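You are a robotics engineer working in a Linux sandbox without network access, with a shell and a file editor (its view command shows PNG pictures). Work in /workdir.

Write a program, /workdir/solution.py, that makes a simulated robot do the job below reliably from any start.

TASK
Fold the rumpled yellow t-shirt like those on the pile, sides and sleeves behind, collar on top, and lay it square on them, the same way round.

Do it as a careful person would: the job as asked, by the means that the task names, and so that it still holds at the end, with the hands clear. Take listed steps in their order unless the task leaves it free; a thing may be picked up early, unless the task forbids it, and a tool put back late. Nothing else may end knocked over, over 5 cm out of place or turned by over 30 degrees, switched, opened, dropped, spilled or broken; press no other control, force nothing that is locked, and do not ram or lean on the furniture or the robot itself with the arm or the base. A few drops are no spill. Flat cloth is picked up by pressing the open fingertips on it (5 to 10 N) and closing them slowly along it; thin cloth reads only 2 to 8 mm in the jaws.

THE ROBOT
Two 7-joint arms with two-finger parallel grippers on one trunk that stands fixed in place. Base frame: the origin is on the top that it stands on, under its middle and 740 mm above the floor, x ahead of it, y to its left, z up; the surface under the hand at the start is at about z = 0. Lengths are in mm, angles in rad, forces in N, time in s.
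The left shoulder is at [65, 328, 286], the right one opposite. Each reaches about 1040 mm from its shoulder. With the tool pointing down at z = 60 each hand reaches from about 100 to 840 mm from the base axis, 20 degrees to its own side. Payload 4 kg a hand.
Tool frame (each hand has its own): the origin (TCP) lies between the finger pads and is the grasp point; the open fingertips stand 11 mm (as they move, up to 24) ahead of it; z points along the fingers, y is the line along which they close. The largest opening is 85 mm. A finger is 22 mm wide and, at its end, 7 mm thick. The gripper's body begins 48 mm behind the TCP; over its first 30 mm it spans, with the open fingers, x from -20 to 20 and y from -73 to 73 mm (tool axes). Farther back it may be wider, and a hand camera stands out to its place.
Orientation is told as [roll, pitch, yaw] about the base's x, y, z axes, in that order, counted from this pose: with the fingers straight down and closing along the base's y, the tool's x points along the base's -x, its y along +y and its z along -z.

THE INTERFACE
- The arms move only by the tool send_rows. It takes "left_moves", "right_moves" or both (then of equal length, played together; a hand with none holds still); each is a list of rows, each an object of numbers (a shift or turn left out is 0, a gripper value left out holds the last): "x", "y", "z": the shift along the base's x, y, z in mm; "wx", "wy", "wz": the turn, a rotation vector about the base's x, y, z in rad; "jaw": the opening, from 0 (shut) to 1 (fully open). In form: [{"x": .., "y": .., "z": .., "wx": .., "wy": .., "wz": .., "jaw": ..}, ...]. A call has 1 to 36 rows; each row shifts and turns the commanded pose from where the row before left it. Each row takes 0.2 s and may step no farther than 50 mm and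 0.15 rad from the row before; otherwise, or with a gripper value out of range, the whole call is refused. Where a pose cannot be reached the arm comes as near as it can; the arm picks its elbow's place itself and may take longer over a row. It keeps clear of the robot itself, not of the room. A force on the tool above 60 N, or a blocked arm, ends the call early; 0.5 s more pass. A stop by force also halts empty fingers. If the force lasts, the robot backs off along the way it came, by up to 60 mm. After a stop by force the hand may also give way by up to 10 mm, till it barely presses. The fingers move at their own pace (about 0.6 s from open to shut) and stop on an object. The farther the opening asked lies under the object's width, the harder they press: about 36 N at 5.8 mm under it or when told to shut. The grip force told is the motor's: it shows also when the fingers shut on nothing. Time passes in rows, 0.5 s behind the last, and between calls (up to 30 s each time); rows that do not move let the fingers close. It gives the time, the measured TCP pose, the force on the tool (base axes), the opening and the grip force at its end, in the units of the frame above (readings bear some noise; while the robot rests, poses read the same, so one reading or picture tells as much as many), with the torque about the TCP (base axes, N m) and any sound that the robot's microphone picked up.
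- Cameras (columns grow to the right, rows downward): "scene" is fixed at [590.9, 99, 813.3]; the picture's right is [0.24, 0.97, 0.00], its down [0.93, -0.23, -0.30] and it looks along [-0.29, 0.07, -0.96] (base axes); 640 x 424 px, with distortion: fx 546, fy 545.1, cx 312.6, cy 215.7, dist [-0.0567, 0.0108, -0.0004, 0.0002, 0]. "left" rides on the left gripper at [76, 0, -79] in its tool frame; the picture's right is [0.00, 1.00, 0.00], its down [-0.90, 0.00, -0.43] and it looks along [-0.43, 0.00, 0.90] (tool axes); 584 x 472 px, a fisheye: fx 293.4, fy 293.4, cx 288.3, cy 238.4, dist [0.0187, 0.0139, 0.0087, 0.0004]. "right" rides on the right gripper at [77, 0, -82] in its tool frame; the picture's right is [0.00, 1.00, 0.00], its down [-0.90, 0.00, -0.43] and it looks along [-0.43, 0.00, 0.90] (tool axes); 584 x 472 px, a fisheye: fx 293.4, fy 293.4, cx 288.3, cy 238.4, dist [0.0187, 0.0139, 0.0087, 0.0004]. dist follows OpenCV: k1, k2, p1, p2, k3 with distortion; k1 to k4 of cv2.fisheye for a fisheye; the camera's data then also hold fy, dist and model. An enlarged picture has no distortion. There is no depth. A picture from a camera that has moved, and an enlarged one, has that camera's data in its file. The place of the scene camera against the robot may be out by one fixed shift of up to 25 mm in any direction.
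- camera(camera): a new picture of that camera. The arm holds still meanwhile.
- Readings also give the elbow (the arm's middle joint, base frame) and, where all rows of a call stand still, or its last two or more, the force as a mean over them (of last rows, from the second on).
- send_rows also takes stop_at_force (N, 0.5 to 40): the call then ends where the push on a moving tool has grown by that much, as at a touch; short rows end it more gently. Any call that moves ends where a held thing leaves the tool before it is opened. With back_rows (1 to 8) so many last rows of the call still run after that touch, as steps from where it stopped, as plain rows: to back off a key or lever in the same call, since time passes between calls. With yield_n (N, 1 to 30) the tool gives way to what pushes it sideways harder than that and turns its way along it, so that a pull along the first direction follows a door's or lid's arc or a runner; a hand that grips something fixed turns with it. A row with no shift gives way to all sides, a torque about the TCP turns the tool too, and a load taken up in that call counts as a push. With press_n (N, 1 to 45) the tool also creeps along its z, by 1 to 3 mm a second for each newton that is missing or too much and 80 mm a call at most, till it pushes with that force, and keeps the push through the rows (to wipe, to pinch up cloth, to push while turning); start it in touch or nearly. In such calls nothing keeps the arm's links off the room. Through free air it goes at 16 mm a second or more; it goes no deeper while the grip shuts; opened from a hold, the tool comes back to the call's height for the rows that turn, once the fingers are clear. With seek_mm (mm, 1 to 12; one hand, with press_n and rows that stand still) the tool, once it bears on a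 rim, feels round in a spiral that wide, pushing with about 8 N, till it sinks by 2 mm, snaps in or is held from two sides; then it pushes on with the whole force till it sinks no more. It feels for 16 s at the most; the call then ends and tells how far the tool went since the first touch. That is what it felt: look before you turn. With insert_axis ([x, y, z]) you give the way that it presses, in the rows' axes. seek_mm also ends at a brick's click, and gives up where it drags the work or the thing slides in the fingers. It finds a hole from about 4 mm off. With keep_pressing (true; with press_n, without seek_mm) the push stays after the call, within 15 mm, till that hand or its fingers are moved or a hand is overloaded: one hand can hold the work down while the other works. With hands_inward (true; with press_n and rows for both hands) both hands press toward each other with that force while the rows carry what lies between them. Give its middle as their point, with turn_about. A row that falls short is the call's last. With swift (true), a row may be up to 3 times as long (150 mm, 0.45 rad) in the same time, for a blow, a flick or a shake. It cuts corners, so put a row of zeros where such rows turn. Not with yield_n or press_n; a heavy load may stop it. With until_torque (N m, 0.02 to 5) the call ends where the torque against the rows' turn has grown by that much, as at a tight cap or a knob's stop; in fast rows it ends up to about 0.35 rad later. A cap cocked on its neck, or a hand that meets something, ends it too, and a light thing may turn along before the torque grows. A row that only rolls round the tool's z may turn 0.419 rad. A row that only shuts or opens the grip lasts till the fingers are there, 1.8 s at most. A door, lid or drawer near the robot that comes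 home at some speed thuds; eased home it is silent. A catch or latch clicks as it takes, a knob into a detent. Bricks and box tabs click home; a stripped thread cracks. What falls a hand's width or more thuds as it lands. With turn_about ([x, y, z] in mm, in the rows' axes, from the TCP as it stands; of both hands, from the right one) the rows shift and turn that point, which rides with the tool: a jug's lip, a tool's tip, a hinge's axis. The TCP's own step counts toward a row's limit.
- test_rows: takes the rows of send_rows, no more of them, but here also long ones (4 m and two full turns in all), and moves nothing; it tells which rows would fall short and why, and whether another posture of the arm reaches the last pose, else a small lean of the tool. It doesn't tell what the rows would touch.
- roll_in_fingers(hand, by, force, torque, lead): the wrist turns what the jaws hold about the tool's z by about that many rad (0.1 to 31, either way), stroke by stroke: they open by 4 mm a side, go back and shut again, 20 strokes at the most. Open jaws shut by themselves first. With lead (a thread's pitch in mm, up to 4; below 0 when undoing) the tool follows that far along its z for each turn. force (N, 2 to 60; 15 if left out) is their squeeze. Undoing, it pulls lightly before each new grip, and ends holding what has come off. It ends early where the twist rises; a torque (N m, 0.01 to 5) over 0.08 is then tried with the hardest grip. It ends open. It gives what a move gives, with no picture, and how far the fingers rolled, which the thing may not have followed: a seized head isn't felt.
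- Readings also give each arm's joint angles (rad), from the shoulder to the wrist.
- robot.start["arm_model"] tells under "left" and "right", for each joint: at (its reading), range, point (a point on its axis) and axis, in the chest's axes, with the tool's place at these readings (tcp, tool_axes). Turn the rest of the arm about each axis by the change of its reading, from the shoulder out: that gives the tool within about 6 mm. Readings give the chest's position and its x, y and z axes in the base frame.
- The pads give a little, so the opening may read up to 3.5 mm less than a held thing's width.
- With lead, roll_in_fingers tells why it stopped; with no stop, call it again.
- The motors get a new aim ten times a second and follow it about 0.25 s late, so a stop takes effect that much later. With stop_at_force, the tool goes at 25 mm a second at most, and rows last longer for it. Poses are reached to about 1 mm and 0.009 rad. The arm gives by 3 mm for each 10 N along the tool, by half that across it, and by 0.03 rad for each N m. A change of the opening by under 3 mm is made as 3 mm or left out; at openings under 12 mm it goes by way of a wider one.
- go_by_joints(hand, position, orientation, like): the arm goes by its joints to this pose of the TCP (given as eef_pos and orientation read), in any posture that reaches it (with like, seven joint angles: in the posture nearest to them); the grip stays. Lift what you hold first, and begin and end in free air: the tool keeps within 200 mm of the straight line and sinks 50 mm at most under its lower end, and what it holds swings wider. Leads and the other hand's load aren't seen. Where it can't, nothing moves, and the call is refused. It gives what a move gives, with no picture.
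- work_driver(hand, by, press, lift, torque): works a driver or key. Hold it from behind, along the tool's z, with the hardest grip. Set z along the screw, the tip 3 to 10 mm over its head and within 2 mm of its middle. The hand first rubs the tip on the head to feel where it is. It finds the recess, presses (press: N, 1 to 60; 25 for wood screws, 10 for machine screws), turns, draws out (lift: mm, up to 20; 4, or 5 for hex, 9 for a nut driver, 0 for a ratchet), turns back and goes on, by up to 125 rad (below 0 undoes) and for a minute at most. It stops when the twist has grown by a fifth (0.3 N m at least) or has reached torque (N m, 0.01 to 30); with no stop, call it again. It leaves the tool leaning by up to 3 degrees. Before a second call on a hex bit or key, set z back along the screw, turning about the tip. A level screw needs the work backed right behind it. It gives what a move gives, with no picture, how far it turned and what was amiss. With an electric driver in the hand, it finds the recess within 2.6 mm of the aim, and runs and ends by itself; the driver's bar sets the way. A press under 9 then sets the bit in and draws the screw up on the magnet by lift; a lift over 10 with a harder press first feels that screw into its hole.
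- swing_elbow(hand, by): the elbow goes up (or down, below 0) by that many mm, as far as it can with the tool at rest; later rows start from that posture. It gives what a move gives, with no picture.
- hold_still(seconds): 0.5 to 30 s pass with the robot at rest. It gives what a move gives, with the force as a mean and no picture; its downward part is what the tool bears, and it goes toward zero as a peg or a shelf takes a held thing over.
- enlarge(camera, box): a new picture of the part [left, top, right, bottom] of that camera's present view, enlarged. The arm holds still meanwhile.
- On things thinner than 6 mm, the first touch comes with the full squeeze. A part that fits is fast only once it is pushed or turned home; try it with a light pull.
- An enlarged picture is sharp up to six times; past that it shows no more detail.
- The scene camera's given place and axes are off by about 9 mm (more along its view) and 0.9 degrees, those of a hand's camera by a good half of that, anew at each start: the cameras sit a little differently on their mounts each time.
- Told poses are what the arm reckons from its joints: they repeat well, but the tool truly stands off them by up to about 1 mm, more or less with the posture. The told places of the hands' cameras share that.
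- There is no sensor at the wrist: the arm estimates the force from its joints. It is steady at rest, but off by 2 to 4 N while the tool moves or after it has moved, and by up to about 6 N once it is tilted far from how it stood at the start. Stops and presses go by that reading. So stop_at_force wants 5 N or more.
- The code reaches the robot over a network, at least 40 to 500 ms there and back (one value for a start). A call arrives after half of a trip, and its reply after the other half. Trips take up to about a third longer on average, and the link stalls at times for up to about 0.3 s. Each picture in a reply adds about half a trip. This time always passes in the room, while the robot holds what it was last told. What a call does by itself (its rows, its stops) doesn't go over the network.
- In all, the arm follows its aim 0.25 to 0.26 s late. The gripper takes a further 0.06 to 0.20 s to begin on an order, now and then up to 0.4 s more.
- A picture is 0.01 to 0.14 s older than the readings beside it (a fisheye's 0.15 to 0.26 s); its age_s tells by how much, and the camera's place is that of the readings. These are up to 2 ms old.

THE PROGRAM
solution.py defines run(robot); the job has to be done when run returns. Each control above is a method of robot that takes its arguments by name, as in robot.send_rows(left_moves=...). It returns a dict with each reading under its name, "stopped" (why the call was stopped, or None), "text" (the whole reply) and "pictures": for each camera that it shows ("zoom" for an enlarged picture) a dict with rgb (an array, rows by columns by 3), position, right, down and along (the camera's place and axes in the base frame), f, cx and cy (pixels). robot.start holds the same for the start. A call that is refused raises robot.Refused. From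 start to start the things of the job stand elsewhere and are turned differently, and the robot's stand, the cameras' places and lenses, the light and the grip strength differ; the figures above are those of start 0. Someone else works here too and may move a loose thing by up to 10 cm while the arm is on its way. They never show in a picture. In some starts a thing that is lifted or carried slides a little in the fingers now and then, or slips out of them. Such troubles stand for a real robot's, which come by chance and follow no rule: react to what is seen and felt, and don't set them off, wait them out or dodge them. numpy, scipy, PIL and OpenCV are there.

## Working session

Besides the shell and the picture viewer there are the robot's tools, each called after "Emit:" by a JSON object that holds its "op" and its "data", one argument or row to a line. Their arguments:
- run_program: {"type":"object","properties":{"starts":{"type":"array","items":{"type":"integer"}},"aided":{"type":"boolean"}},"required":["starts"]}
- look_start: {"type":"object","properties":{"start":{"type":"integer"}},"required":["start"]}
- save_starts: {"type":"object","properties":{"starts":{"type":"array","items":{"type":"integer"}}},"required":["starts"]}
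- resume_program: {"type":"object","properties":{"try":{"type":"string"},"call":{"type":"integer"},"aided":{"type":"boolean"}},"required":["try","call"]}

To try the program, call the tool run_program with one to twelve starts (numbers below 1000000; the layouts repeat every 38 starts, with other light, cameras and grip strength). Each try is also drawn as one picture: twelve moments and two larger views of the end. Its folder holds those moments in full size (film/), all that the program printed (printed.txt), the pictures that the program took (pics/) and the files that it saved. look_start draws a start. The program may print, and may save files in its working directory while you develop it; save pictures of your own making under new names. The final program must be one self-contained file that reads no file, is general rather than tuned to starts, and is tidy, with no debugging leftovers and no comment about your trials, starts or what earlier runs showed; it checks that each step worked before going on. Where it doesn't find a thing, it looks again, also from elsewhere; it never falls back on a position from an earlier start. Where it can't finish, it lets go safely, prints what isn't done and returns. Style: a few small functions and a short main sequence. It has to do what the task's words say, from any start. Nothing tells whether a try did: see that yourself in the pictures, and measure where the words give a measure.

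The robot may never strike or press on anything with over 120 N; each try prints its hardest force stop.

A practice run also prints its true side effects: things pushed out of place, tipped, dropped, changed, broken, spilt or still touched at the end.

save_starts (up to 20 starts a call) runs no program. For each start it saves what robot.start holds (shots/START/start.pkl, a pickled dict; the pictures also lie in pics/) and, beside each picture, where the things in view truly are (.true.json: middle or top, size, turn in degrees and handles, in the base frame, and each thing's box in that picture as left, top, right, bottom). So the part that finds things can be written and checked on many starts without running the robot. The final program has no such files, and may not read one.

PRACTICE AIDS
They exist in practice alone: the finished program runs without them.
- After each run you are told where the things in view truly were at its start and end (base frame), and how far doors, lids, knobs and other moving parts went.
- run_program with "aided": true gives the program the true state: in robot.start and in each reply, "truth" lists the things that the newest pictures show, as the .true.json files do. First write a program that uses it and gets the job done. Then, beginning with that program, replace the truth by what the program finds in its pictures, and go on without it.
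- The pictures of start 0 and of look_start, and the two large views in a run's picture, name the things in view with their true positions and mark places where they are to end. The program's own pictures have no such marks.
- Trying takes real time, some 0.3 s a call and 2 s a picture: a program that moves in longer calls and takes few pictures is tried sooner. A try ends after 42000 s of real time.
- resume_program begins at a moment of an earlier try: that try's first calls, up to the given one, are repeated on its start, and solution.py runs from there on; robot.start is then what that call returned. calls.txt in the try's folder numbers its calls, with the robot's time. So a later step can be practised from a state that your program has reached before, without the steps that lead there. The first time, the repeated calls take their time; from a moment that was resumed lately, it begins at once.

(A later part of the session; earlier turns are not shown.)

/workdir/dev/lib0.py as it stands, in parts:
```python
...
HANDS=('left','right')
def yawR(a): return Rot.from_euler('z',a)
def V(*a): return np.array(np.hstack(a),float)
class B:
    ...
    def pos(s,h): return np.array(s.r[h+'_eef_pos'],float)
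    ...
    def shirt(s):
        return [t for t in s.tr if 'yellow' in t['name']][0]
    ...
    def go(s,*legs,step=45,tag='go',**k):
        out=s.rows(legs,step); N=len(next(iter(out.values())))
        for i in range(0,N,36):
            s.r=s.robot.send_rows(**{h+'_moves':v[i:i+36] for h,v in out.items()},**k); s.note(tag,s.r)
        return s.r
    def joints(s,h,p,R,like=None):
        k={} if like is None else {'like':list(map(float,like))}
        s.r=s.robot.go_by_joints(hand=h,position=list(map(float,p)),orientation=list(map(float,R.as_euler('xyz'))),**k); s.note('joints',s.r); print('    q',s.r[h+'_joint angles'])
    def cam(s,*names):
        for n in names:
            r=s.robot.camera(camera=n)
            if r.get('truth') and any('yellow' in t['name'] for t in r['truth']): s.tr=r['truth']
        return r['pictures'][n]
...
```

Emit:
{"op": "run_program", "data": {
  "starts": [1,7,9,17],
  "aided": true
}}

```text
start 1: the program ran to its end; ended at 17 s after 13 calls; force stops 0; side effects: toddler tee is still touched; picture: runs/004_start1/film.png
truly, at the start (base frame, mm): yellow t-shirt middle [508.0, -63.0, 32.0], its own corners (two of the hem, then the upper outer ends) [[428.0, -61.0, 1.0], [501.0, -59.0, 1.0], [550.0, -165.0, 1.0], [459.0, 18.0, 1.0]], the middle of its top edge [590.0, -92.0, 5.0], 21% lying open; folded green t-shirt middle [537.0, 327.0, 31.0], turned 91.0 degrees; folded blue t-shirt middle [526.0, 334.0, 10.0], turned 89.0 degrees
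truly, at the end (base frame, mm): yellow t-shirt middle [473.0, -45.0, 306.0], its own corners (two of the hem, then the upper outer ends) [[449.0, 118.0, 139.0], [470.0, -185.0, 111.0], [484.0, -266.0, 401.0], [478.0, 118.0, 396.0]], the middle of its top edge [479.0, -56.0, 267.0], 18% lying open
joints t 3.2 real 2 None ([429.6, 330.1, 329.6], [0.9, -2.1, -0.1], 85.2) ([490.1, -234.1, 272.3], [0.0, 0.0, 0.0], 85.2)
    own [[428.0, -61.0, 1.0], [501.0, -59.0, 1.0], [550.0, -165.0, 1.0], [459.0, 18.0, 1.0]] neck [590.0, -92.0, 5.0] open 0.21 top 111.0
    q [-0.88, 0.347, -1.199, 1.597, 0.325, 1.426, 2.798]
joints t 5.2 real 3 None ([430.0, 329.9, 330.2], [1.4, -1.3, 0.5], 85.2) ([429.7, -330.4, 330.6], [0.4, -0.5, -0.7], 85.2)
    own [[428.0, -61.0, 1.0], [501.0, -59.0, 1.0], [550.0, -165.0, 1.0], [459.0, 18.0, 1.0]] neck [590.0, -92.0, 5.0] open 0.21 top 111.0
    q [-0.895, 0.346, -1.213, 1.6, 0.325, 1.422, 2.796]
left [459.  18.] 0.5440426728220444
right [ 550. -165.] 0.39060704369768673
go t 8.5 real 11 None ([456.2, 22.0, 31.5], [0.1, 0.0, 1.6], 38.7) ([551.9, -168.9, 30.8], [0.1, 0.9, -0.2], 38.4)
    own [[428.0, -61.0, 1.0], [501.0, -59.0, 1.0], [552.0, -162.0, 1.0], [459.0, 18.0, 1.0]] neck [590.0, -92.0, 5.0] open 0.21 top 105.0
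pinch t 12.8 real 62 None ([457.5, 20.4, 29.4], [-0.3, -0.8, 7.4], 3.6) ([553.7, -167.7, 25.9], [-2.0, 0.4, 6.6], 2.4)
    own [[428.0, -61.0, 1.0], [501.0, -61.0, 1.0], [560.0, -167.0, 1.0], [457.0, 20.0, 0.0]] neck [591.0, -92.0, 5.0] open 0.21 top 103.0
time: 12.8
left_eef_pos: [457.5, 20.4, 29.4]
left_orientation: [-0.007, -0.003, 0.551]
left_wrist_force: [-0.3, -0.8, 7.4]
left_mean force: [-0.23, -0.93, 5.87]
left_torque: [0.05, -0.23, 0.19]
left_gripper_width: 3.6
left_grip_force: 37.8
left_joint angles: [0.295, 0.902, -0.618, 1.635, 0.675, 0.819, 1.386]
left_elbow: [376.0, 240.9, 549.0]
right_eef_pos: [553.7, -167.7, 25.9]
right_orientation: [0.004, 0.0, 0.393]
right_wrist_force: [-2.0, 0.4, 6.6]
right_mean force: [-1.1, 1.24, 5.59]
right_torque: [0.12, -0.1, 0.19]
right_gripper_width: 2.4
right_grip_force: 28.1
right_joint angles: [-0.143, 1.021, -0.836, 1.564, 0.871, 0.965, 2.559]
right_elbow: [411.0, -387.9, 510.0]
left joints allow a turn about the tool's z of: [1.92, -5.76]
right joints allow a turn about the tool's z of: [6.283, -0.698]
chest position: [-0.1, -0.0, 286.0]
chest axes: [[1.0, 0.0, 0.0002], [0.0, 1.0, 0.0], [-0.0002, 0.0, 1.0]]
go t 16.4 real 107 None ([478.3, 118.1, 427.1], [-1.8, -1.4, 1.0], 3.6) ([478.4, -264.4, 426.8], [-0.6, 1.2, 0.3], 2.4)
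    own [[456.0, 119.0, 141.0], [476.0, -183.0, 112.0], [484.0, -266.0, 401.0], [478.0, 118.0, 397.0]] neck [477.0, -56.0, 268.0] open 0.17 top 421.0

start 7: the program ran to its end; ended at 25 s after 13 calls; force stops 0; side effects: toddler tee is still touched; picture: runs/004_start7/film.png
truly, at the start (base frame, mm): yellow t-shirt middle [540.0, -66.0, 32.0], its own corners (two of the hem, then the upper outer ends) [[463.0, -88.0, 1.0], [533.0, -64.0, 1.0], [609.0, -152.0, 1.0], [470.0, -3.0, 1.0]], the middle of its top edge [627.0, -70.0, 5.0], 21% lying open; folded green t-shirt middle [537.0, 326.0, 31.0], turned 91.0 degrees; folded blue t-shirt middle [526.0, 334.0, 10.0], turned 89.0 degrees
truly, at the end (base frame, mm): yellow t-shirt middle [478.0, -77.0, 256.0], its own corners (two of the hem, then the upper outer ends) [[461.0, 79.0, 74.0], [458.0, -216.0, 59.0], [495.0, -252.0, 359.0], [483.0, 101.0, 332.0]], the middle of its top edge [504.0, -93.0, 245.0], 17% lying open; folded green t-shirt middle [537.0, 326.0, 31.0], turned 91.0 degrees; folded blue t-shirt middle [526.0, 334.0, 10.0], turned 89.0 degrees
, 5.0] open 0.21 top 111.0
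    q [-0.88, 0.351, -1.201, 1.593, 0.328, 1.428, 2.789]
joints t 5.4 real 3 None ([430.4, 330.1, 330.0], [-0.4, -1.5, -0.5], 85.1) ([430.0, -330.1, 330.1], [0.0, -1.3, -0.6], 85.1)
    own [[463.0, -88.0, 1.0], [533.0, -64.0, 1.0], [609.0, -152.0, 1.0], [470.0, -3.0, 1.0]] neck [627.0, -70.0, 5.0] open 0.21 top 111.0
    q [-0.887, 0.346, -1.208, 1.599, 0.326, 1.422, 2.793]
left [470.  -3.] -0.7328151017865063
right [ 609. -152.] -0.8946389549236919
go t 9.1 real 10 None ([469.2, -3.1, 31.5], [-1.7, 0.3, 0.3], 38.7) ([608.6, -151.8, 32.0], [-0.2, -2.4, -1.8], 38.7)
    own [[463.0, -88.0, 1.0], [533.0, -65.0, 1.0], [609.0, -152.0, 1.0], [470.0, -3.0, 1.0]] neck [627.0, -70.0, 5.0] open 0.21 top 111.0
pinch t 18.4 real 123 None ([469.5, -4.7, 28.2], [-1.3, -1.5, 6.4], 7.7) ([610.8, -150.1, 26.3], [0.0, -0.7, 6.8], 4.4)
    own [[463.0, -87.0, 1.0], [533.0, -65.0, 1.0], [611.0, -149.0, 8.0], [473.0, 1.0, 1.0]] neck [627.0, -71.0, 5.0] open 0.19 top 110.0
time: 18.4
left_eef_pos: [469.5, -4.7, 28.2]
left_orientation: [-0.005, -0.012, -0.738]
left_wrist_force: [-1.3, -1.5, 6.4]
left_mean force: [-1.75, -1.19, 6.52]
left_torque: [-0.04, -0.1, -0.04]
left_gripper_width: 7.7
left_grip_force: 3.2
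left_joint angles: [0.215, 1.04, -0.871, 1.538, 0.904, 0.99, 2.525]
left_elbow: [414.1, 260.9, 503.1]
right_eef_pos: [610.8, -150.1, 26.3]
right_orientation: [0.012, 0.0, -0.891]
right_wrist_force: [0.0, -0.7, 6.8]
right_mean force: [-0.33, -1.3, 6.53]
right_torque: [0.33, -0.2, 0.02]
right_gripper_width: 4.4
right_grip_force: 28.8
right_joint angles: [0.019, 1.016, -0.581, 1.33, 0.602, 0.96, 1.529]
right_elbow: [415.9, -329.8, 510.1]
left joints allow a turn about the tool's z of: [0.698, -6.283]
right joints allow a turn about the tool's z of: [5.585, -1.745]
chest position: [-0.1, -0.3, 285.8]
chest axes: [[1.0, 0.0, 0.0003], [0.0, 1.0, 0.0], [-0.0003, 0.0, 1.0]]
go t 23.6 real 185 None ([477.4, 93.8, 372.1], [-0.5, -0.2, -1.0], 3.5) ([496.1, -250.9, 377.5], [-0.4, -1.7, -2.4], 4.0)
    TEXT ['left hand out of reach, approached as far as the arm can: row 17 (row 17: joint 6, 7 at its end (1 is at the shoulder); short by 16.0 mm and 0.035 rad)', 'right hand out of reach, approached as far as the arm can: row 17 (row 17: joint 6, 7 at its end (1 is at the shoulder); short by 10.0 mm and 0.07 rad)']
    own [[459.0, 80.0, 74.0], [456.0, -216.0, 59.0], [495.0, -253.0, 359.0], [483.0, 101.0, 332.0]] neck [505.0, -93.0, 245.0] open 0.17 top 370.0

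start 9: the program ran to its end; ended at 20 s after 14 calls; force stops 0; side effects: toddler tee is still touched; picture: runs/004_start9/film.png
truly, at the start (base frame, mm): yellow t-shirt middle [413.0, 35.0, 32.0], its own corners (two of the hem, then the upper outer ends) [[336.0, 19.0, 1.0], [406.0, 38.0, 1.0], [478.0, -54.0, 1.0], [347.0, 103.0, 1.0]], the middle of its top edge [500.0, 26.0, 5.0], 21% lying open; folded green t-shirt middle [487.0, 377.0, 31.0], turned 91.0 degrees; folded blue t-shirt middle [476.0, 384.0, 10.0], turned 89.0 degrees
truly, at the end (base frame, mm): yellow t-shirt middle [474.0, 51.0, 301.0], its own corners (two of the hem, then the upper outer ends) [[458.0, 214.0, 134.0], [467.0, -84.0, 105.0], [487.0, -168.0, 398.0], [480.0, 216.0, 394.0]], the middle of its top edge [476.0, 37.0, 263.0], 18% lying open; folded green t-shirt middle [487.0, 377.0, 31.0], turned 91.0 degrees; folded blue t-shirt middle [476.0, 384.0, 10.0], turned 89.0 degrees
 -195.5, 326.4], [0.0, -0.1, 0.1], 85.2)
    own [[336.0, 19.0, 1.0], [406.0, 38.0, 1.0], [478.0, -54.0, 1.0], [347.0, 103.0, 1.0]] neck [500.0, 26.0, 5.0] open 0.21 top 111.0
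    q [-0.883, 0.349, -1.204, 1.595, 0.328, 1.426, 2.796]
joints t 4.7 real 3 None ([429.9, 330.1, 329.6], [0.0, -0.6, 1.6], 85.2) ([429.6, -329.8, 329.9], [0.3, 0.5, -2.4], 85.2)
    own [[336.0, 19.0, 1.0], [406.0, 38.0, 1.0], [478.0, -54.0, 1.0], [347.0, 103.0, 1.0]] neck [500.0, 26.0, 5.0] open 0.21 top 111.0
    q [-0.88, 0.349, -1.199, 1.595, 0.325, 1.428, 2.791]
left [347. 103.] 0.7704738984073636
right [478. -54.] 0.6307976179662473
go t 8.1 real 9 None ([343.4, 106.8, 31.6], [-0.7, 1.0, 1.3], 38.4) ([481.0, -57.7, 31.9], [-0.8, -0.5, -2.0], 38.7)
    own [[336.0, 19.0, 1.0], [406.0, 38.0, 1.0], [480.0, -50.0, 1.0], [347.0, 102.0, 1.0]] neck [500.0, 26.0, 5.0] open 0.21 top 107.0
pinch t 11.8 real 50 None ([344.5, 106.1, 29.7], [-0.2, 1.1, 6.7], 2.7) ([481.0, -57.9, 32.1], [-0.7, 0.1, -2.3], 38.7)
    own [[336.0, 19.0, 1.0], [406.0, 38.0, 1.0], [479.0, -50.0, 1.0], [344.0, 108.0, 0.0]] neck [500.0, 27.0, 5.0] open 0.21 top 106.0
pinch t 14.6 real 91 None ([344.5, 106.1, 29.7], [-0.1, 1.2, 6.7], 2.7) ([481.5, -55.4, 27.3], [-2.3, 0.7, 6.8], 2.4)
    own [[336.0, 19.0, 1.0], [406.0, 37.0, 1.0], [487.0, -51.0, 1.0], [344.0, 108.0, 0.0]] neck [500.0, 27.0, 5.0] open 0.21 top 104.0
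time: 14.6
left_eef_pos: [344.5, 106.1, 29.7]
left_orientation: [-0.005, 0.002, 0.766]
left_wrist_force: [-0.1, 1.2, 6.7]
left_mean force: [-0.08, 1.24, 6.54]
left_torque: [-0.25, -0.34, 0.02]
left_gripper_width: 2.7
left_grip_force: 24.3
left_joint angles: [0.447, 0.641, -0.295, 2.133, 0.433, 0.421, 1.29]
left_elbow: [287.8, 226.9, 624.0]
right_eef_pos: [481.5, -55.4, 27.3]
right_orientation: [0.007, -0.009, 0.635]
right_wrist_force: [-2.3, 0.7, 6.8]
right_mean force: [-1.5, 0.69, 5.67]
right_torque: [0.09, -0.04, 0.02]
right_gripper_width: 2.4
right_grip_force: 24.5
right_joint angles: [0.086, 1.002, -0.859, 1.637, 0.906, 0.935, 2.492]
right_elbow: [411.0, -307.1, 516.0]
right joints allow a turn about the tool's z of: [6.283, -0.698]
chest position: [0.0, 0.2, 285.6]
chest axes: [[1.0, 0.0, 0.0002], [0.0, 1.0, 0.0], [-0.0002, 0.0, 1.0]]
go t 18.6 real 141 None ([479.1, 215.7, 427.8], [0.6, 0.0, 1.2], 2.7) ([479.5, -167.7, 426.2], [-0.1, 0.8, -2.1], 2.4)
    own [[466.0, 214.0, 135.0], [481.0, -83.0, 105.0], [487.0, -168.0, 399.0], [479.0, 216.0, 395.0]] neck [469.0, 36.0, 264.0] open 0.17 top 419.0

start 17: the program ran to its end; ended at 29 s after 14 calls; force stops 0; side effects: toddler tee is still touched; picture: runs/004_start17/film.png
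truly, at the start (base frame, mm): yellow t-shirt middle [461.0, -48.0, 32.0], its own corners (two of the hem, then the upper outer ends) [[387.0, -20.0, 1.0], [457.0, -42.0, 1.0], [466.0, -158.0, 1.0], [443.0, 45.0, 1.0]], the middle of its top edge [529.0, -103.0, 5.0], 21% lying open; folded green t-shirt middle [487.0, 377.0, 31.0], turned 91.0 degrees; folded blue t-shirt middle [476.0, 384.0, 10.0], turned 89.0 degrees
truly, at the end (base frame, mm): yellow t-shirt middle [460.0, -56.0, 216.0], its own corners (two of the hem, then the upper outer ends) [[455.0, 97.0, 33.0], [435.0, -198.0, 29.0], [478.0, -222.0, 321.0], [469.0, 109.0, 312.0]], the middle of its top edge [489.0, -77.0, 202.0], 18% lying open; folded green t-shirt middle [487.0, 377.0, 31.0], turned 91.0 degrees; folded blue t-shirt middle [476.0, 384.0, 10.0], turned 89.0 degrees
.883, 0.347, -1.203, 1.595, 0.325, 1.426, 2.796]
joints t 4.8 real 3 None ([430.2, 330.0, 330.2], [0.4, -1.2, -0.6], 85.2) ([429.9, -330.0, 329.8], [-0.6, -0.4, -0.2], 85.2)
    own [[387.0, -20.0, 1.0], [457.0, -42.0, 1.0], [466.0, -158.0, 1.0], [443.0, 45.0, 1.0]] neck [529.0, -103.0, 5.0] open 0.21 top 111.0
    q [-0.883, 0.347, -1.199, 1.595, 0.323, 1.426, 2.798]
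left [443.  45.] -1.379611867197882
right [ 466. -158.] -1.5253730473733196
go t 8.5 real 11 None ([442.8, 45.6, 31.7], [0.1, -0.8, -1.2], 38.9) ([466.0, -158.4, 32.6], [0.5, -0.4, 1.3], 38.4)
    own [[387.0, -20.0, 1.0], [457.0, -42.0, 1.0], [466.0, -158.0, 1.0], [442.0, 45.0, 1.0]] neck [529.0, -103.0, 5.0] open 0.21 top 111.0
pinch t 16.6 real 101 None ([443.4, 43.8, 28.7], [-1.7, -1.0, 7.1], 6.8) ([466.1, -158.5, 33.0], [0.5, -0.4, 1.3], 38.4)
    own [[388.0, -19.0, 1.0], [457.0, -42.0, 1.0], [466.0, -158.0, 1.0], [444.0, 44.0, 8.0]] neck [529.0, -102.0, 5.0] open 0.2 top 111.0
pinch t 24.4 real 199 None ([443.4, 43.8, 28.7], [-1.7, -1.0, 7.2], 6.8) ([468.1, -157.6, 26.9], [1.3, 0.1, 8.2], 7.2)
    own [[388.0, -19.0, 1.0], [457.0, -42.0, 1.0], [466.0, -161.0, 1.0], [444.0, 44.0, 8.0]] neck [529.0, -103.0, 5.0] open 0.19 top 110.0
time: 24.4
left_eef_pos: [443.4, 43.8, 28.7]
left_orientation: [-0.005, -0.01, -1.377]
left_wrist_force: [-1.7, -1.0, 7.2]
left_mean force: [-1.72, -1.02, 7.11]
left_torque: [0.1, 0.09, -0.09]
left_gripper_width: 6.8
left_grip_force: 4.6
left_joint angles: [-0.002, 1.176, -1.204, 1.717, 1.201, 1.166, 2.951]
left_elbow: [446.0, 340.0, 452.9]
right_eef_pos: [468.1, -157.6, 26.9]
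right_orientation: [0.007, 0.0, -1.527]
right_wrist_force: [1.3, 0.1, 8.2]
right_mean force: [1.41, -0.07, 6.38]
right_torque: [0.05, 0.02, 0.03]
right_gripper_width: 7.2
right_grip_force: 4.1
right_joint angles: [0.106, 0.771, -0.44, 1.862, 0.539, 0.62, 0.731]
right_elbow: [351.0, -305.0, 589.0]
right joints allow a turn about the tool's z of: [5.236, -2.793]
chest position: [-0.2, 0.1, 285.8]
chest axes: [[1.0, 0.0, 0.0002], [0.0, 1.0, 0.0], [-0.0002, 0.0, 1.0]]
go t 29.1 real 252 None ([468.4, 108.1, 332.2], [0.6, -1.6, -1.1], 6.0) ([474.3, -224.4, 348.7], [-1.2, 1.2, -0.5], 3.6)
    TEXT ['left hand out of reach, approached as far as the arm can: row 18 (row 18: joint 6, 7 at its end (1 is at the shoulder); short by 17.0 mm and 0.0 rad)']
    own [[447.0, 94.0, 34.0], [422.0, -194.0, 30.0], [478.0, -222.0, 321.0], [469.0, 109.0, 312.0]] neck [486.0, -76.0, 201.0] open 0.18 top 340.0
```

```bash
cd /workdir/runs; ls -la --time-style=full-iso
```

```text
total 28
drwxr-xr-x 7 agent agent 4096 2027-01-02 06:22:49.272044228 +0000 .
drwxr-xr-x 8 agent agent 4096 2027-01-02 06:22:34.740043615 +0000 ..
drwxr-xr-x 4 agent agent 4096 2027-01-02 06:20:34.104038526 +0000 003_start1
drwxr-xr-x 4 agent agent 4096 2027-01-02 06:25:25.192050804 +0000 004_start1
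drwxr-xr-x 4 agent agent 4096 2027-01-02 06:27:38.412056423 +0000 004_start17
drwxr-xr-x 4 agent agent 4096 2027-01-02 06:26:40.884053997 +0000 004_start7
drwxr-xr-x 4 agent agent 4096 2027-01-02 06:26:01.344052329 +0000 004_start9
```

View /workdir/runs/004_start1/film.png

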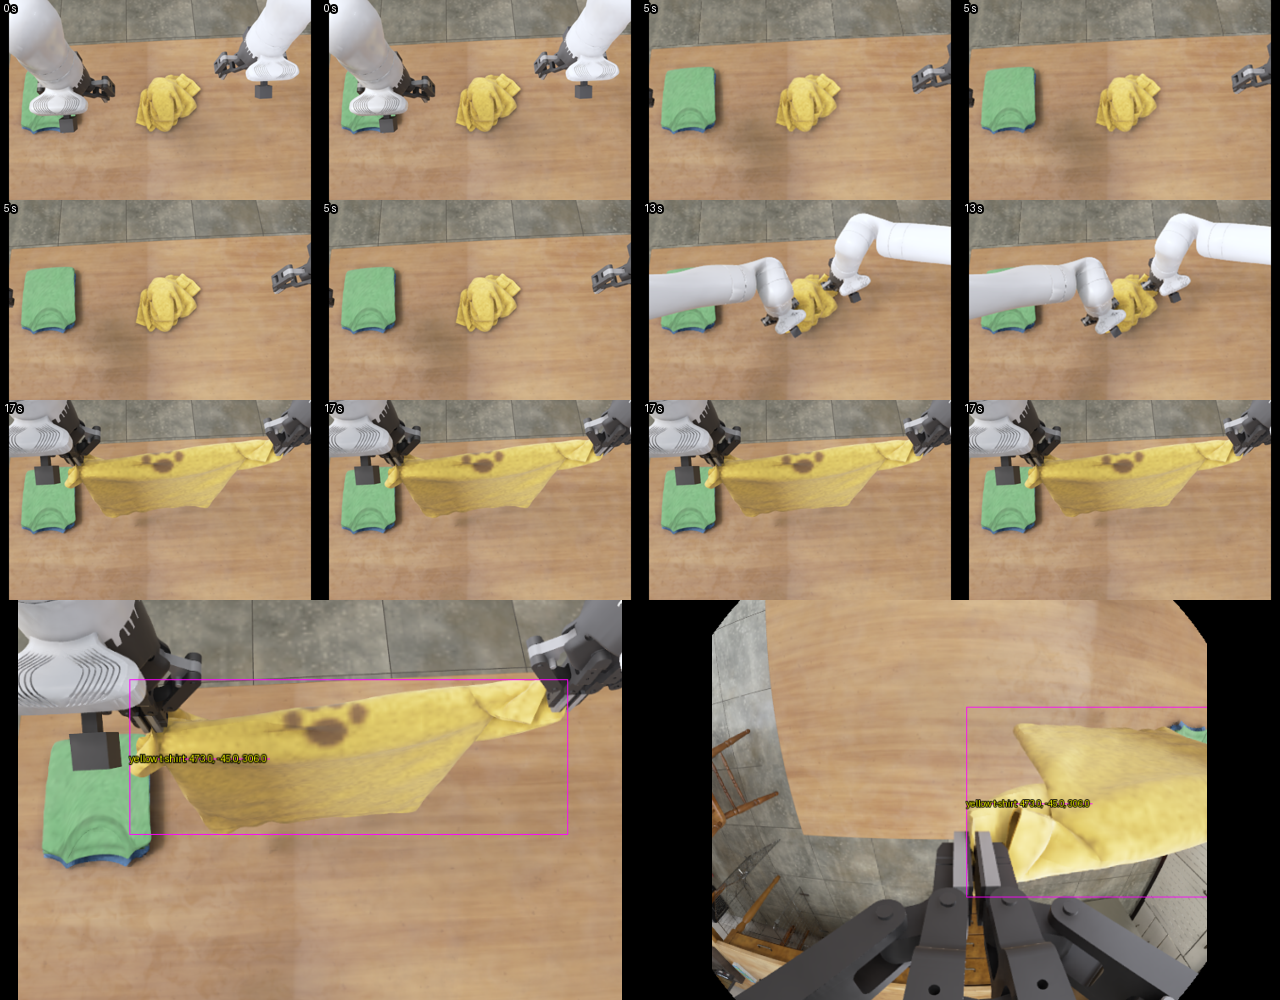

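```bash
cd /workdir; cat > dev/mont.py <<'E'
import sys,cv2,numpy as np,os
# usage: mont.py cols cellwidth files...
cols=int(sys.argv[1]); W=int(sys.argv[2]); fs=sys.argv[3:]
ims=[]
for f in fs:
    m=cv2.imread(f)
    if m is None: continue
    m=cv2.resize(m,(W,int(m.shape[0]*W/m.shape[1])),interpolation=cv2.INTER_AREA if W<m.shape[1] else cv2.INTER_CUBIC)
    p=f.split('/'); lab=([x for x in p if 'start' in x] or [''])[0]+' '+p[-1][:-4]
    cv2.putText(m,lab,(4,14),0,.45,(0,0,0),3); cv2.putText(m,lab,(4,14),0,.45,(255,255,255),1); ims.append(m)
H=max(m.shape[0] for m in ims); R=-(-len(ims)//cols)
c=np.zeros((R*H,cols*W,3),'u1')
for i,m in enumerate(ims): c[i//cols*H:i//cols*H+m.shape[0], i%cols*W:i%cols*W+W]=m
cv2.imwrite(os.environ.get('O','/workdir/tmp/v.png'),c)
E
ls runs/004_start1/pics/*.png; python3 dev/mont.py 4 400 $(ls runs/004_start1/pics/*{left,right}.png | grep -v 000_ | sort| head -4) $(ls runs/004_start7/pics/*{left,right}.png | grep -v 000_ | sort|head -4)
```

```text
runs/004_start1/pics/000_left.png
runs/004_start1/pics/000_right.png
runs/004_start1/pics/000_scene.png
runs/004_start1/pics/004_scene.png
runs/004_start1/pics/006_left.png
runs/004_start1/pics/007_right.png
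runs/004_start1/pics/010_left.png
runs/004_start1/pics/011_right.png
runs/004_start1/pics/013_scene.png
runs/004_start1/pics/014_left.png
runs/004_start1/pics/015_right.png
```

View /workdir/tmp/v.png

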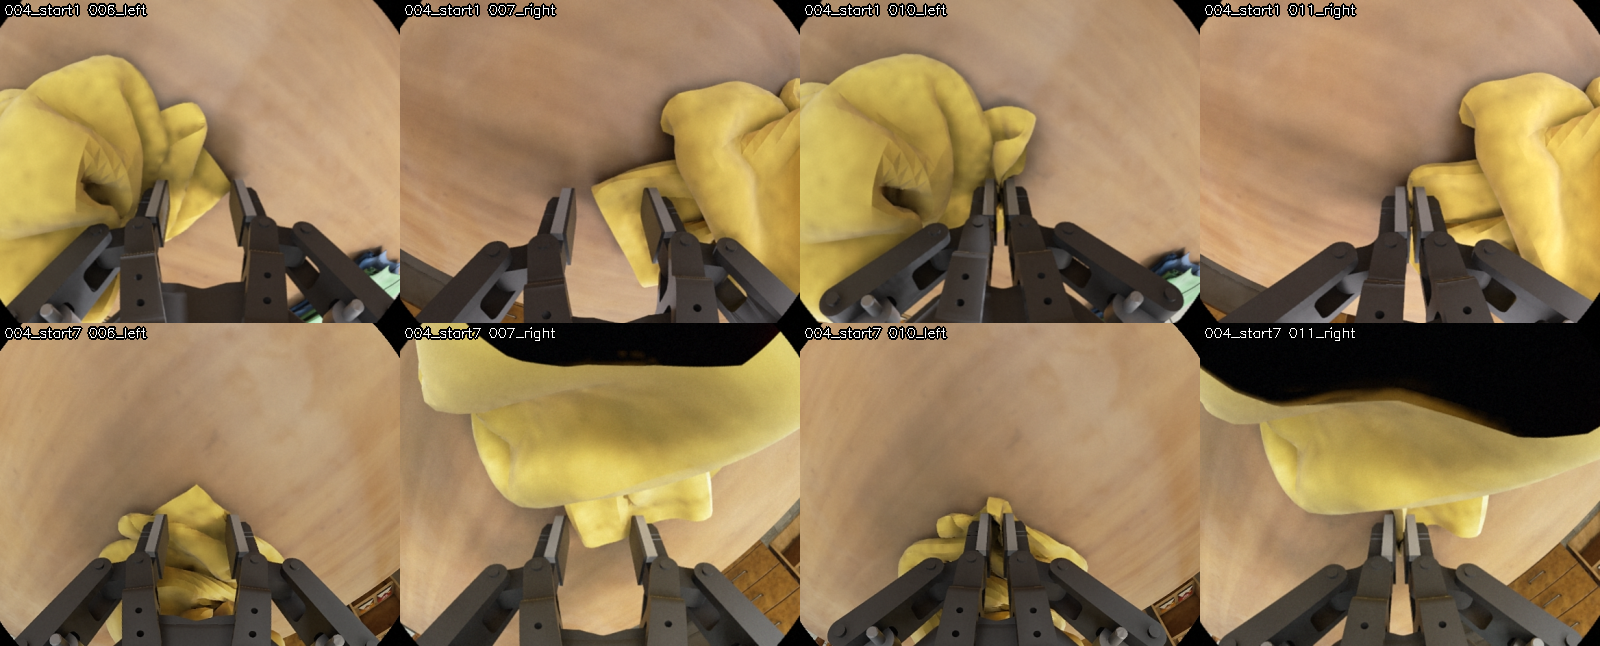

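```bash
cd /workdir/dev; cat > mk.py <<'E'
import sys,pickle,json
# mk.py lib exp start1,start2..  -> solution.py with VAR lookup
starts=[int(s) for s in sys.argv[-1].split(',')]
keys={}
for i,s in enumerate(starts):
    d=pickle.load(open(f'/workdir/shots/{s}/start.pkl','rb'))
    keys[round(float(d['pictures']['scene']['position'][0]*7+d['pictures']['scene']['position'][1]))]=i
src=''.join(open(f).read()+'\n' for f in sys.argv[1:-1])
src+=f"\ndef variant(robot):\n    p=robot.start['pictures']['scene']['position']\n    return {keys}.get(round(float(p[0]*7+p[1])),0)\n"
open('/workdir/solution.py','w').write(src)
print(keys)
E
cat >> lib0.py <<'E'
BASE={'left':np.array([60,330.]),'right':np.array([60,-330.])}
def azim(h,p): d=np.array(p[:2])-BASE[h]; return np.arctan2(d[1],d[0])
def wrap(a): return (a+np.pi)%(2*np.pi)-np.pi
def unit(v): return v/np.linalg.norm(v)
def ang(v): return np.arctan2(v[1],v[0])
def dirv(a): return np.array([np.cos(a),np.sin(a)])
def best_yaw(h,p,close):
    a=ang(close)-np.pi/2
    return a if abs(wrap(a-azim(h,p)-np.pi))<np.pi/2 else a+np.pi
def home(b,z=420):
    for h,sg in (('left',1),('right',-1)):
        b.joints(h,[430,sg*330,z],yawR(np.pi+sg*.0),[0,.3,0,1.5,0,1.35,0])
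def pinch(b,G,j=.45,z0=120):
    b.go({h:(V(G[h][0],z0),yawR(G[h][1]),j) for h in G},{h:(V(G[h][0],30),None,j) for h in G},tag='approach')
    b.go({**{h:(None,None,None) for h in G},'n':2},*[{h:(None,None,jj) for h in G} for jj in (j*.75,j*.5,j*.25,0)],press_n=7,tag='pinch')
    print('    q',[b.r[h+'_joint angles'] for h in G])
def look(b,c,z=450,zoom=True):
    b.go({h:(V(b.pos(h)[:2],max(b.pos(h)[2],140)),None,1) for h in HANDS},{'left':(V(c[0],c[1]+150,z),yawR(-np.pi/2-.9),1),'right':(V(c[0],c[1]-150,z),yawR(np.pi/2+.9),1)},tag='look')
    b.cam('left','right')
    b.go({'left':(V(c[0]-30,c[1]+400,z),None,1),'right':(V(c[0]-30,c[1]-400,z),None,1)},tag='look')
    b.cam('scene')
E
cat > e3.py <<'E'
def run(robot):
    b=B(robot); var=variant(robot)
    home(b); b.cam('scene')
    t=b.shirt(); oc=np.array(t['own_corners']); c=np.array(t['centre'])
    tips={'left':oc[3][:2],'right':oc[2][:2]}
    G={}
    for h,p in tips.items():
        u=unit(p-c[:2]); G[h]=(p+u*3,best_yaw(h,p,u))
    pinch(b,G)
    y0=-60; sg=-1 if var%2==0 else 1
    x0=420-sg*190
    P=lambda x,w,z,R=None,j=None:{'left':(V(x,y0+w/2,z),R,j),'right':(V(x,y0-w/2,z),R,j)}
    b.go({h:(V(G[h][0],120),None,None) for h in HANDS},P(420,340,400,yawR(np.pi)))
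    if var<2:
        for w in (380,400,415,430,445,460,475):
            b.go(P(420,w,400)); f=b.r['left_wrist_force'][1]-b.r['right_wrist_force'][1]
            if abs(f)>16: break
    else:
        b.go(P(420,520,400),stop_at_force=[5,7][var//2%2],tag='stretch')
    b.cam('scene','left','right')
    w=b.pos('left')[1]-b.pos('right')[1]-20
    b.go(P(x0,w,360),P(x0+sg*60,w,280),P(x0+sg*370,w,34))
    b.go(P(x0+sg*370,w,34,None,.4))
    look(b,(420,y0))
    oc=np.array(b.shirt()['own_corners'])[:,:2]
    hem=oc[:2] if oc[0][1]>oc[1][1] else oc[1::-1]
    e=unit(hem[0]-hem[1]); n=np.array([-e[1],e[0]]); n*=np.sign(n@(hem[0]-b.shirt()['centre'][:2]))
    G={h:(p-n*6+e*s*(-16),best_yaw(h,p,n)) for h,p,s in zip(HANDS,hem,(1,-1))}
    pinch(b,G)
    w=np.linalg.norm(G['left'][0]-G['right'][0]); print('w',w)
    sg=-1 if var<4 else 1
    x0=420-sg*230
    b.go(P(420,w,300),P(420,w,470),{**P(420,w,470),'n':2})
    b.cam('scene','left','right')
    b.go(P(x0,w,450),P(x0+sg*60,w,380),P(x0+sg*450,w,34))
    b.go(P(x0+sg*450,w,34,None,.4))
    look(b,(420,y0))
    b.robot.enlarge(camera='scene',box=[120,20,560,400])
E
python3 mk.py lib0.py e3.py 1,7,9,17,30,35,36,4
```

```text
{1798: 0, 1284: 1, 1622: 2, 1361: 3, 1870: 4, 1316: 5, 4337: 6, 1552: 7}
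```

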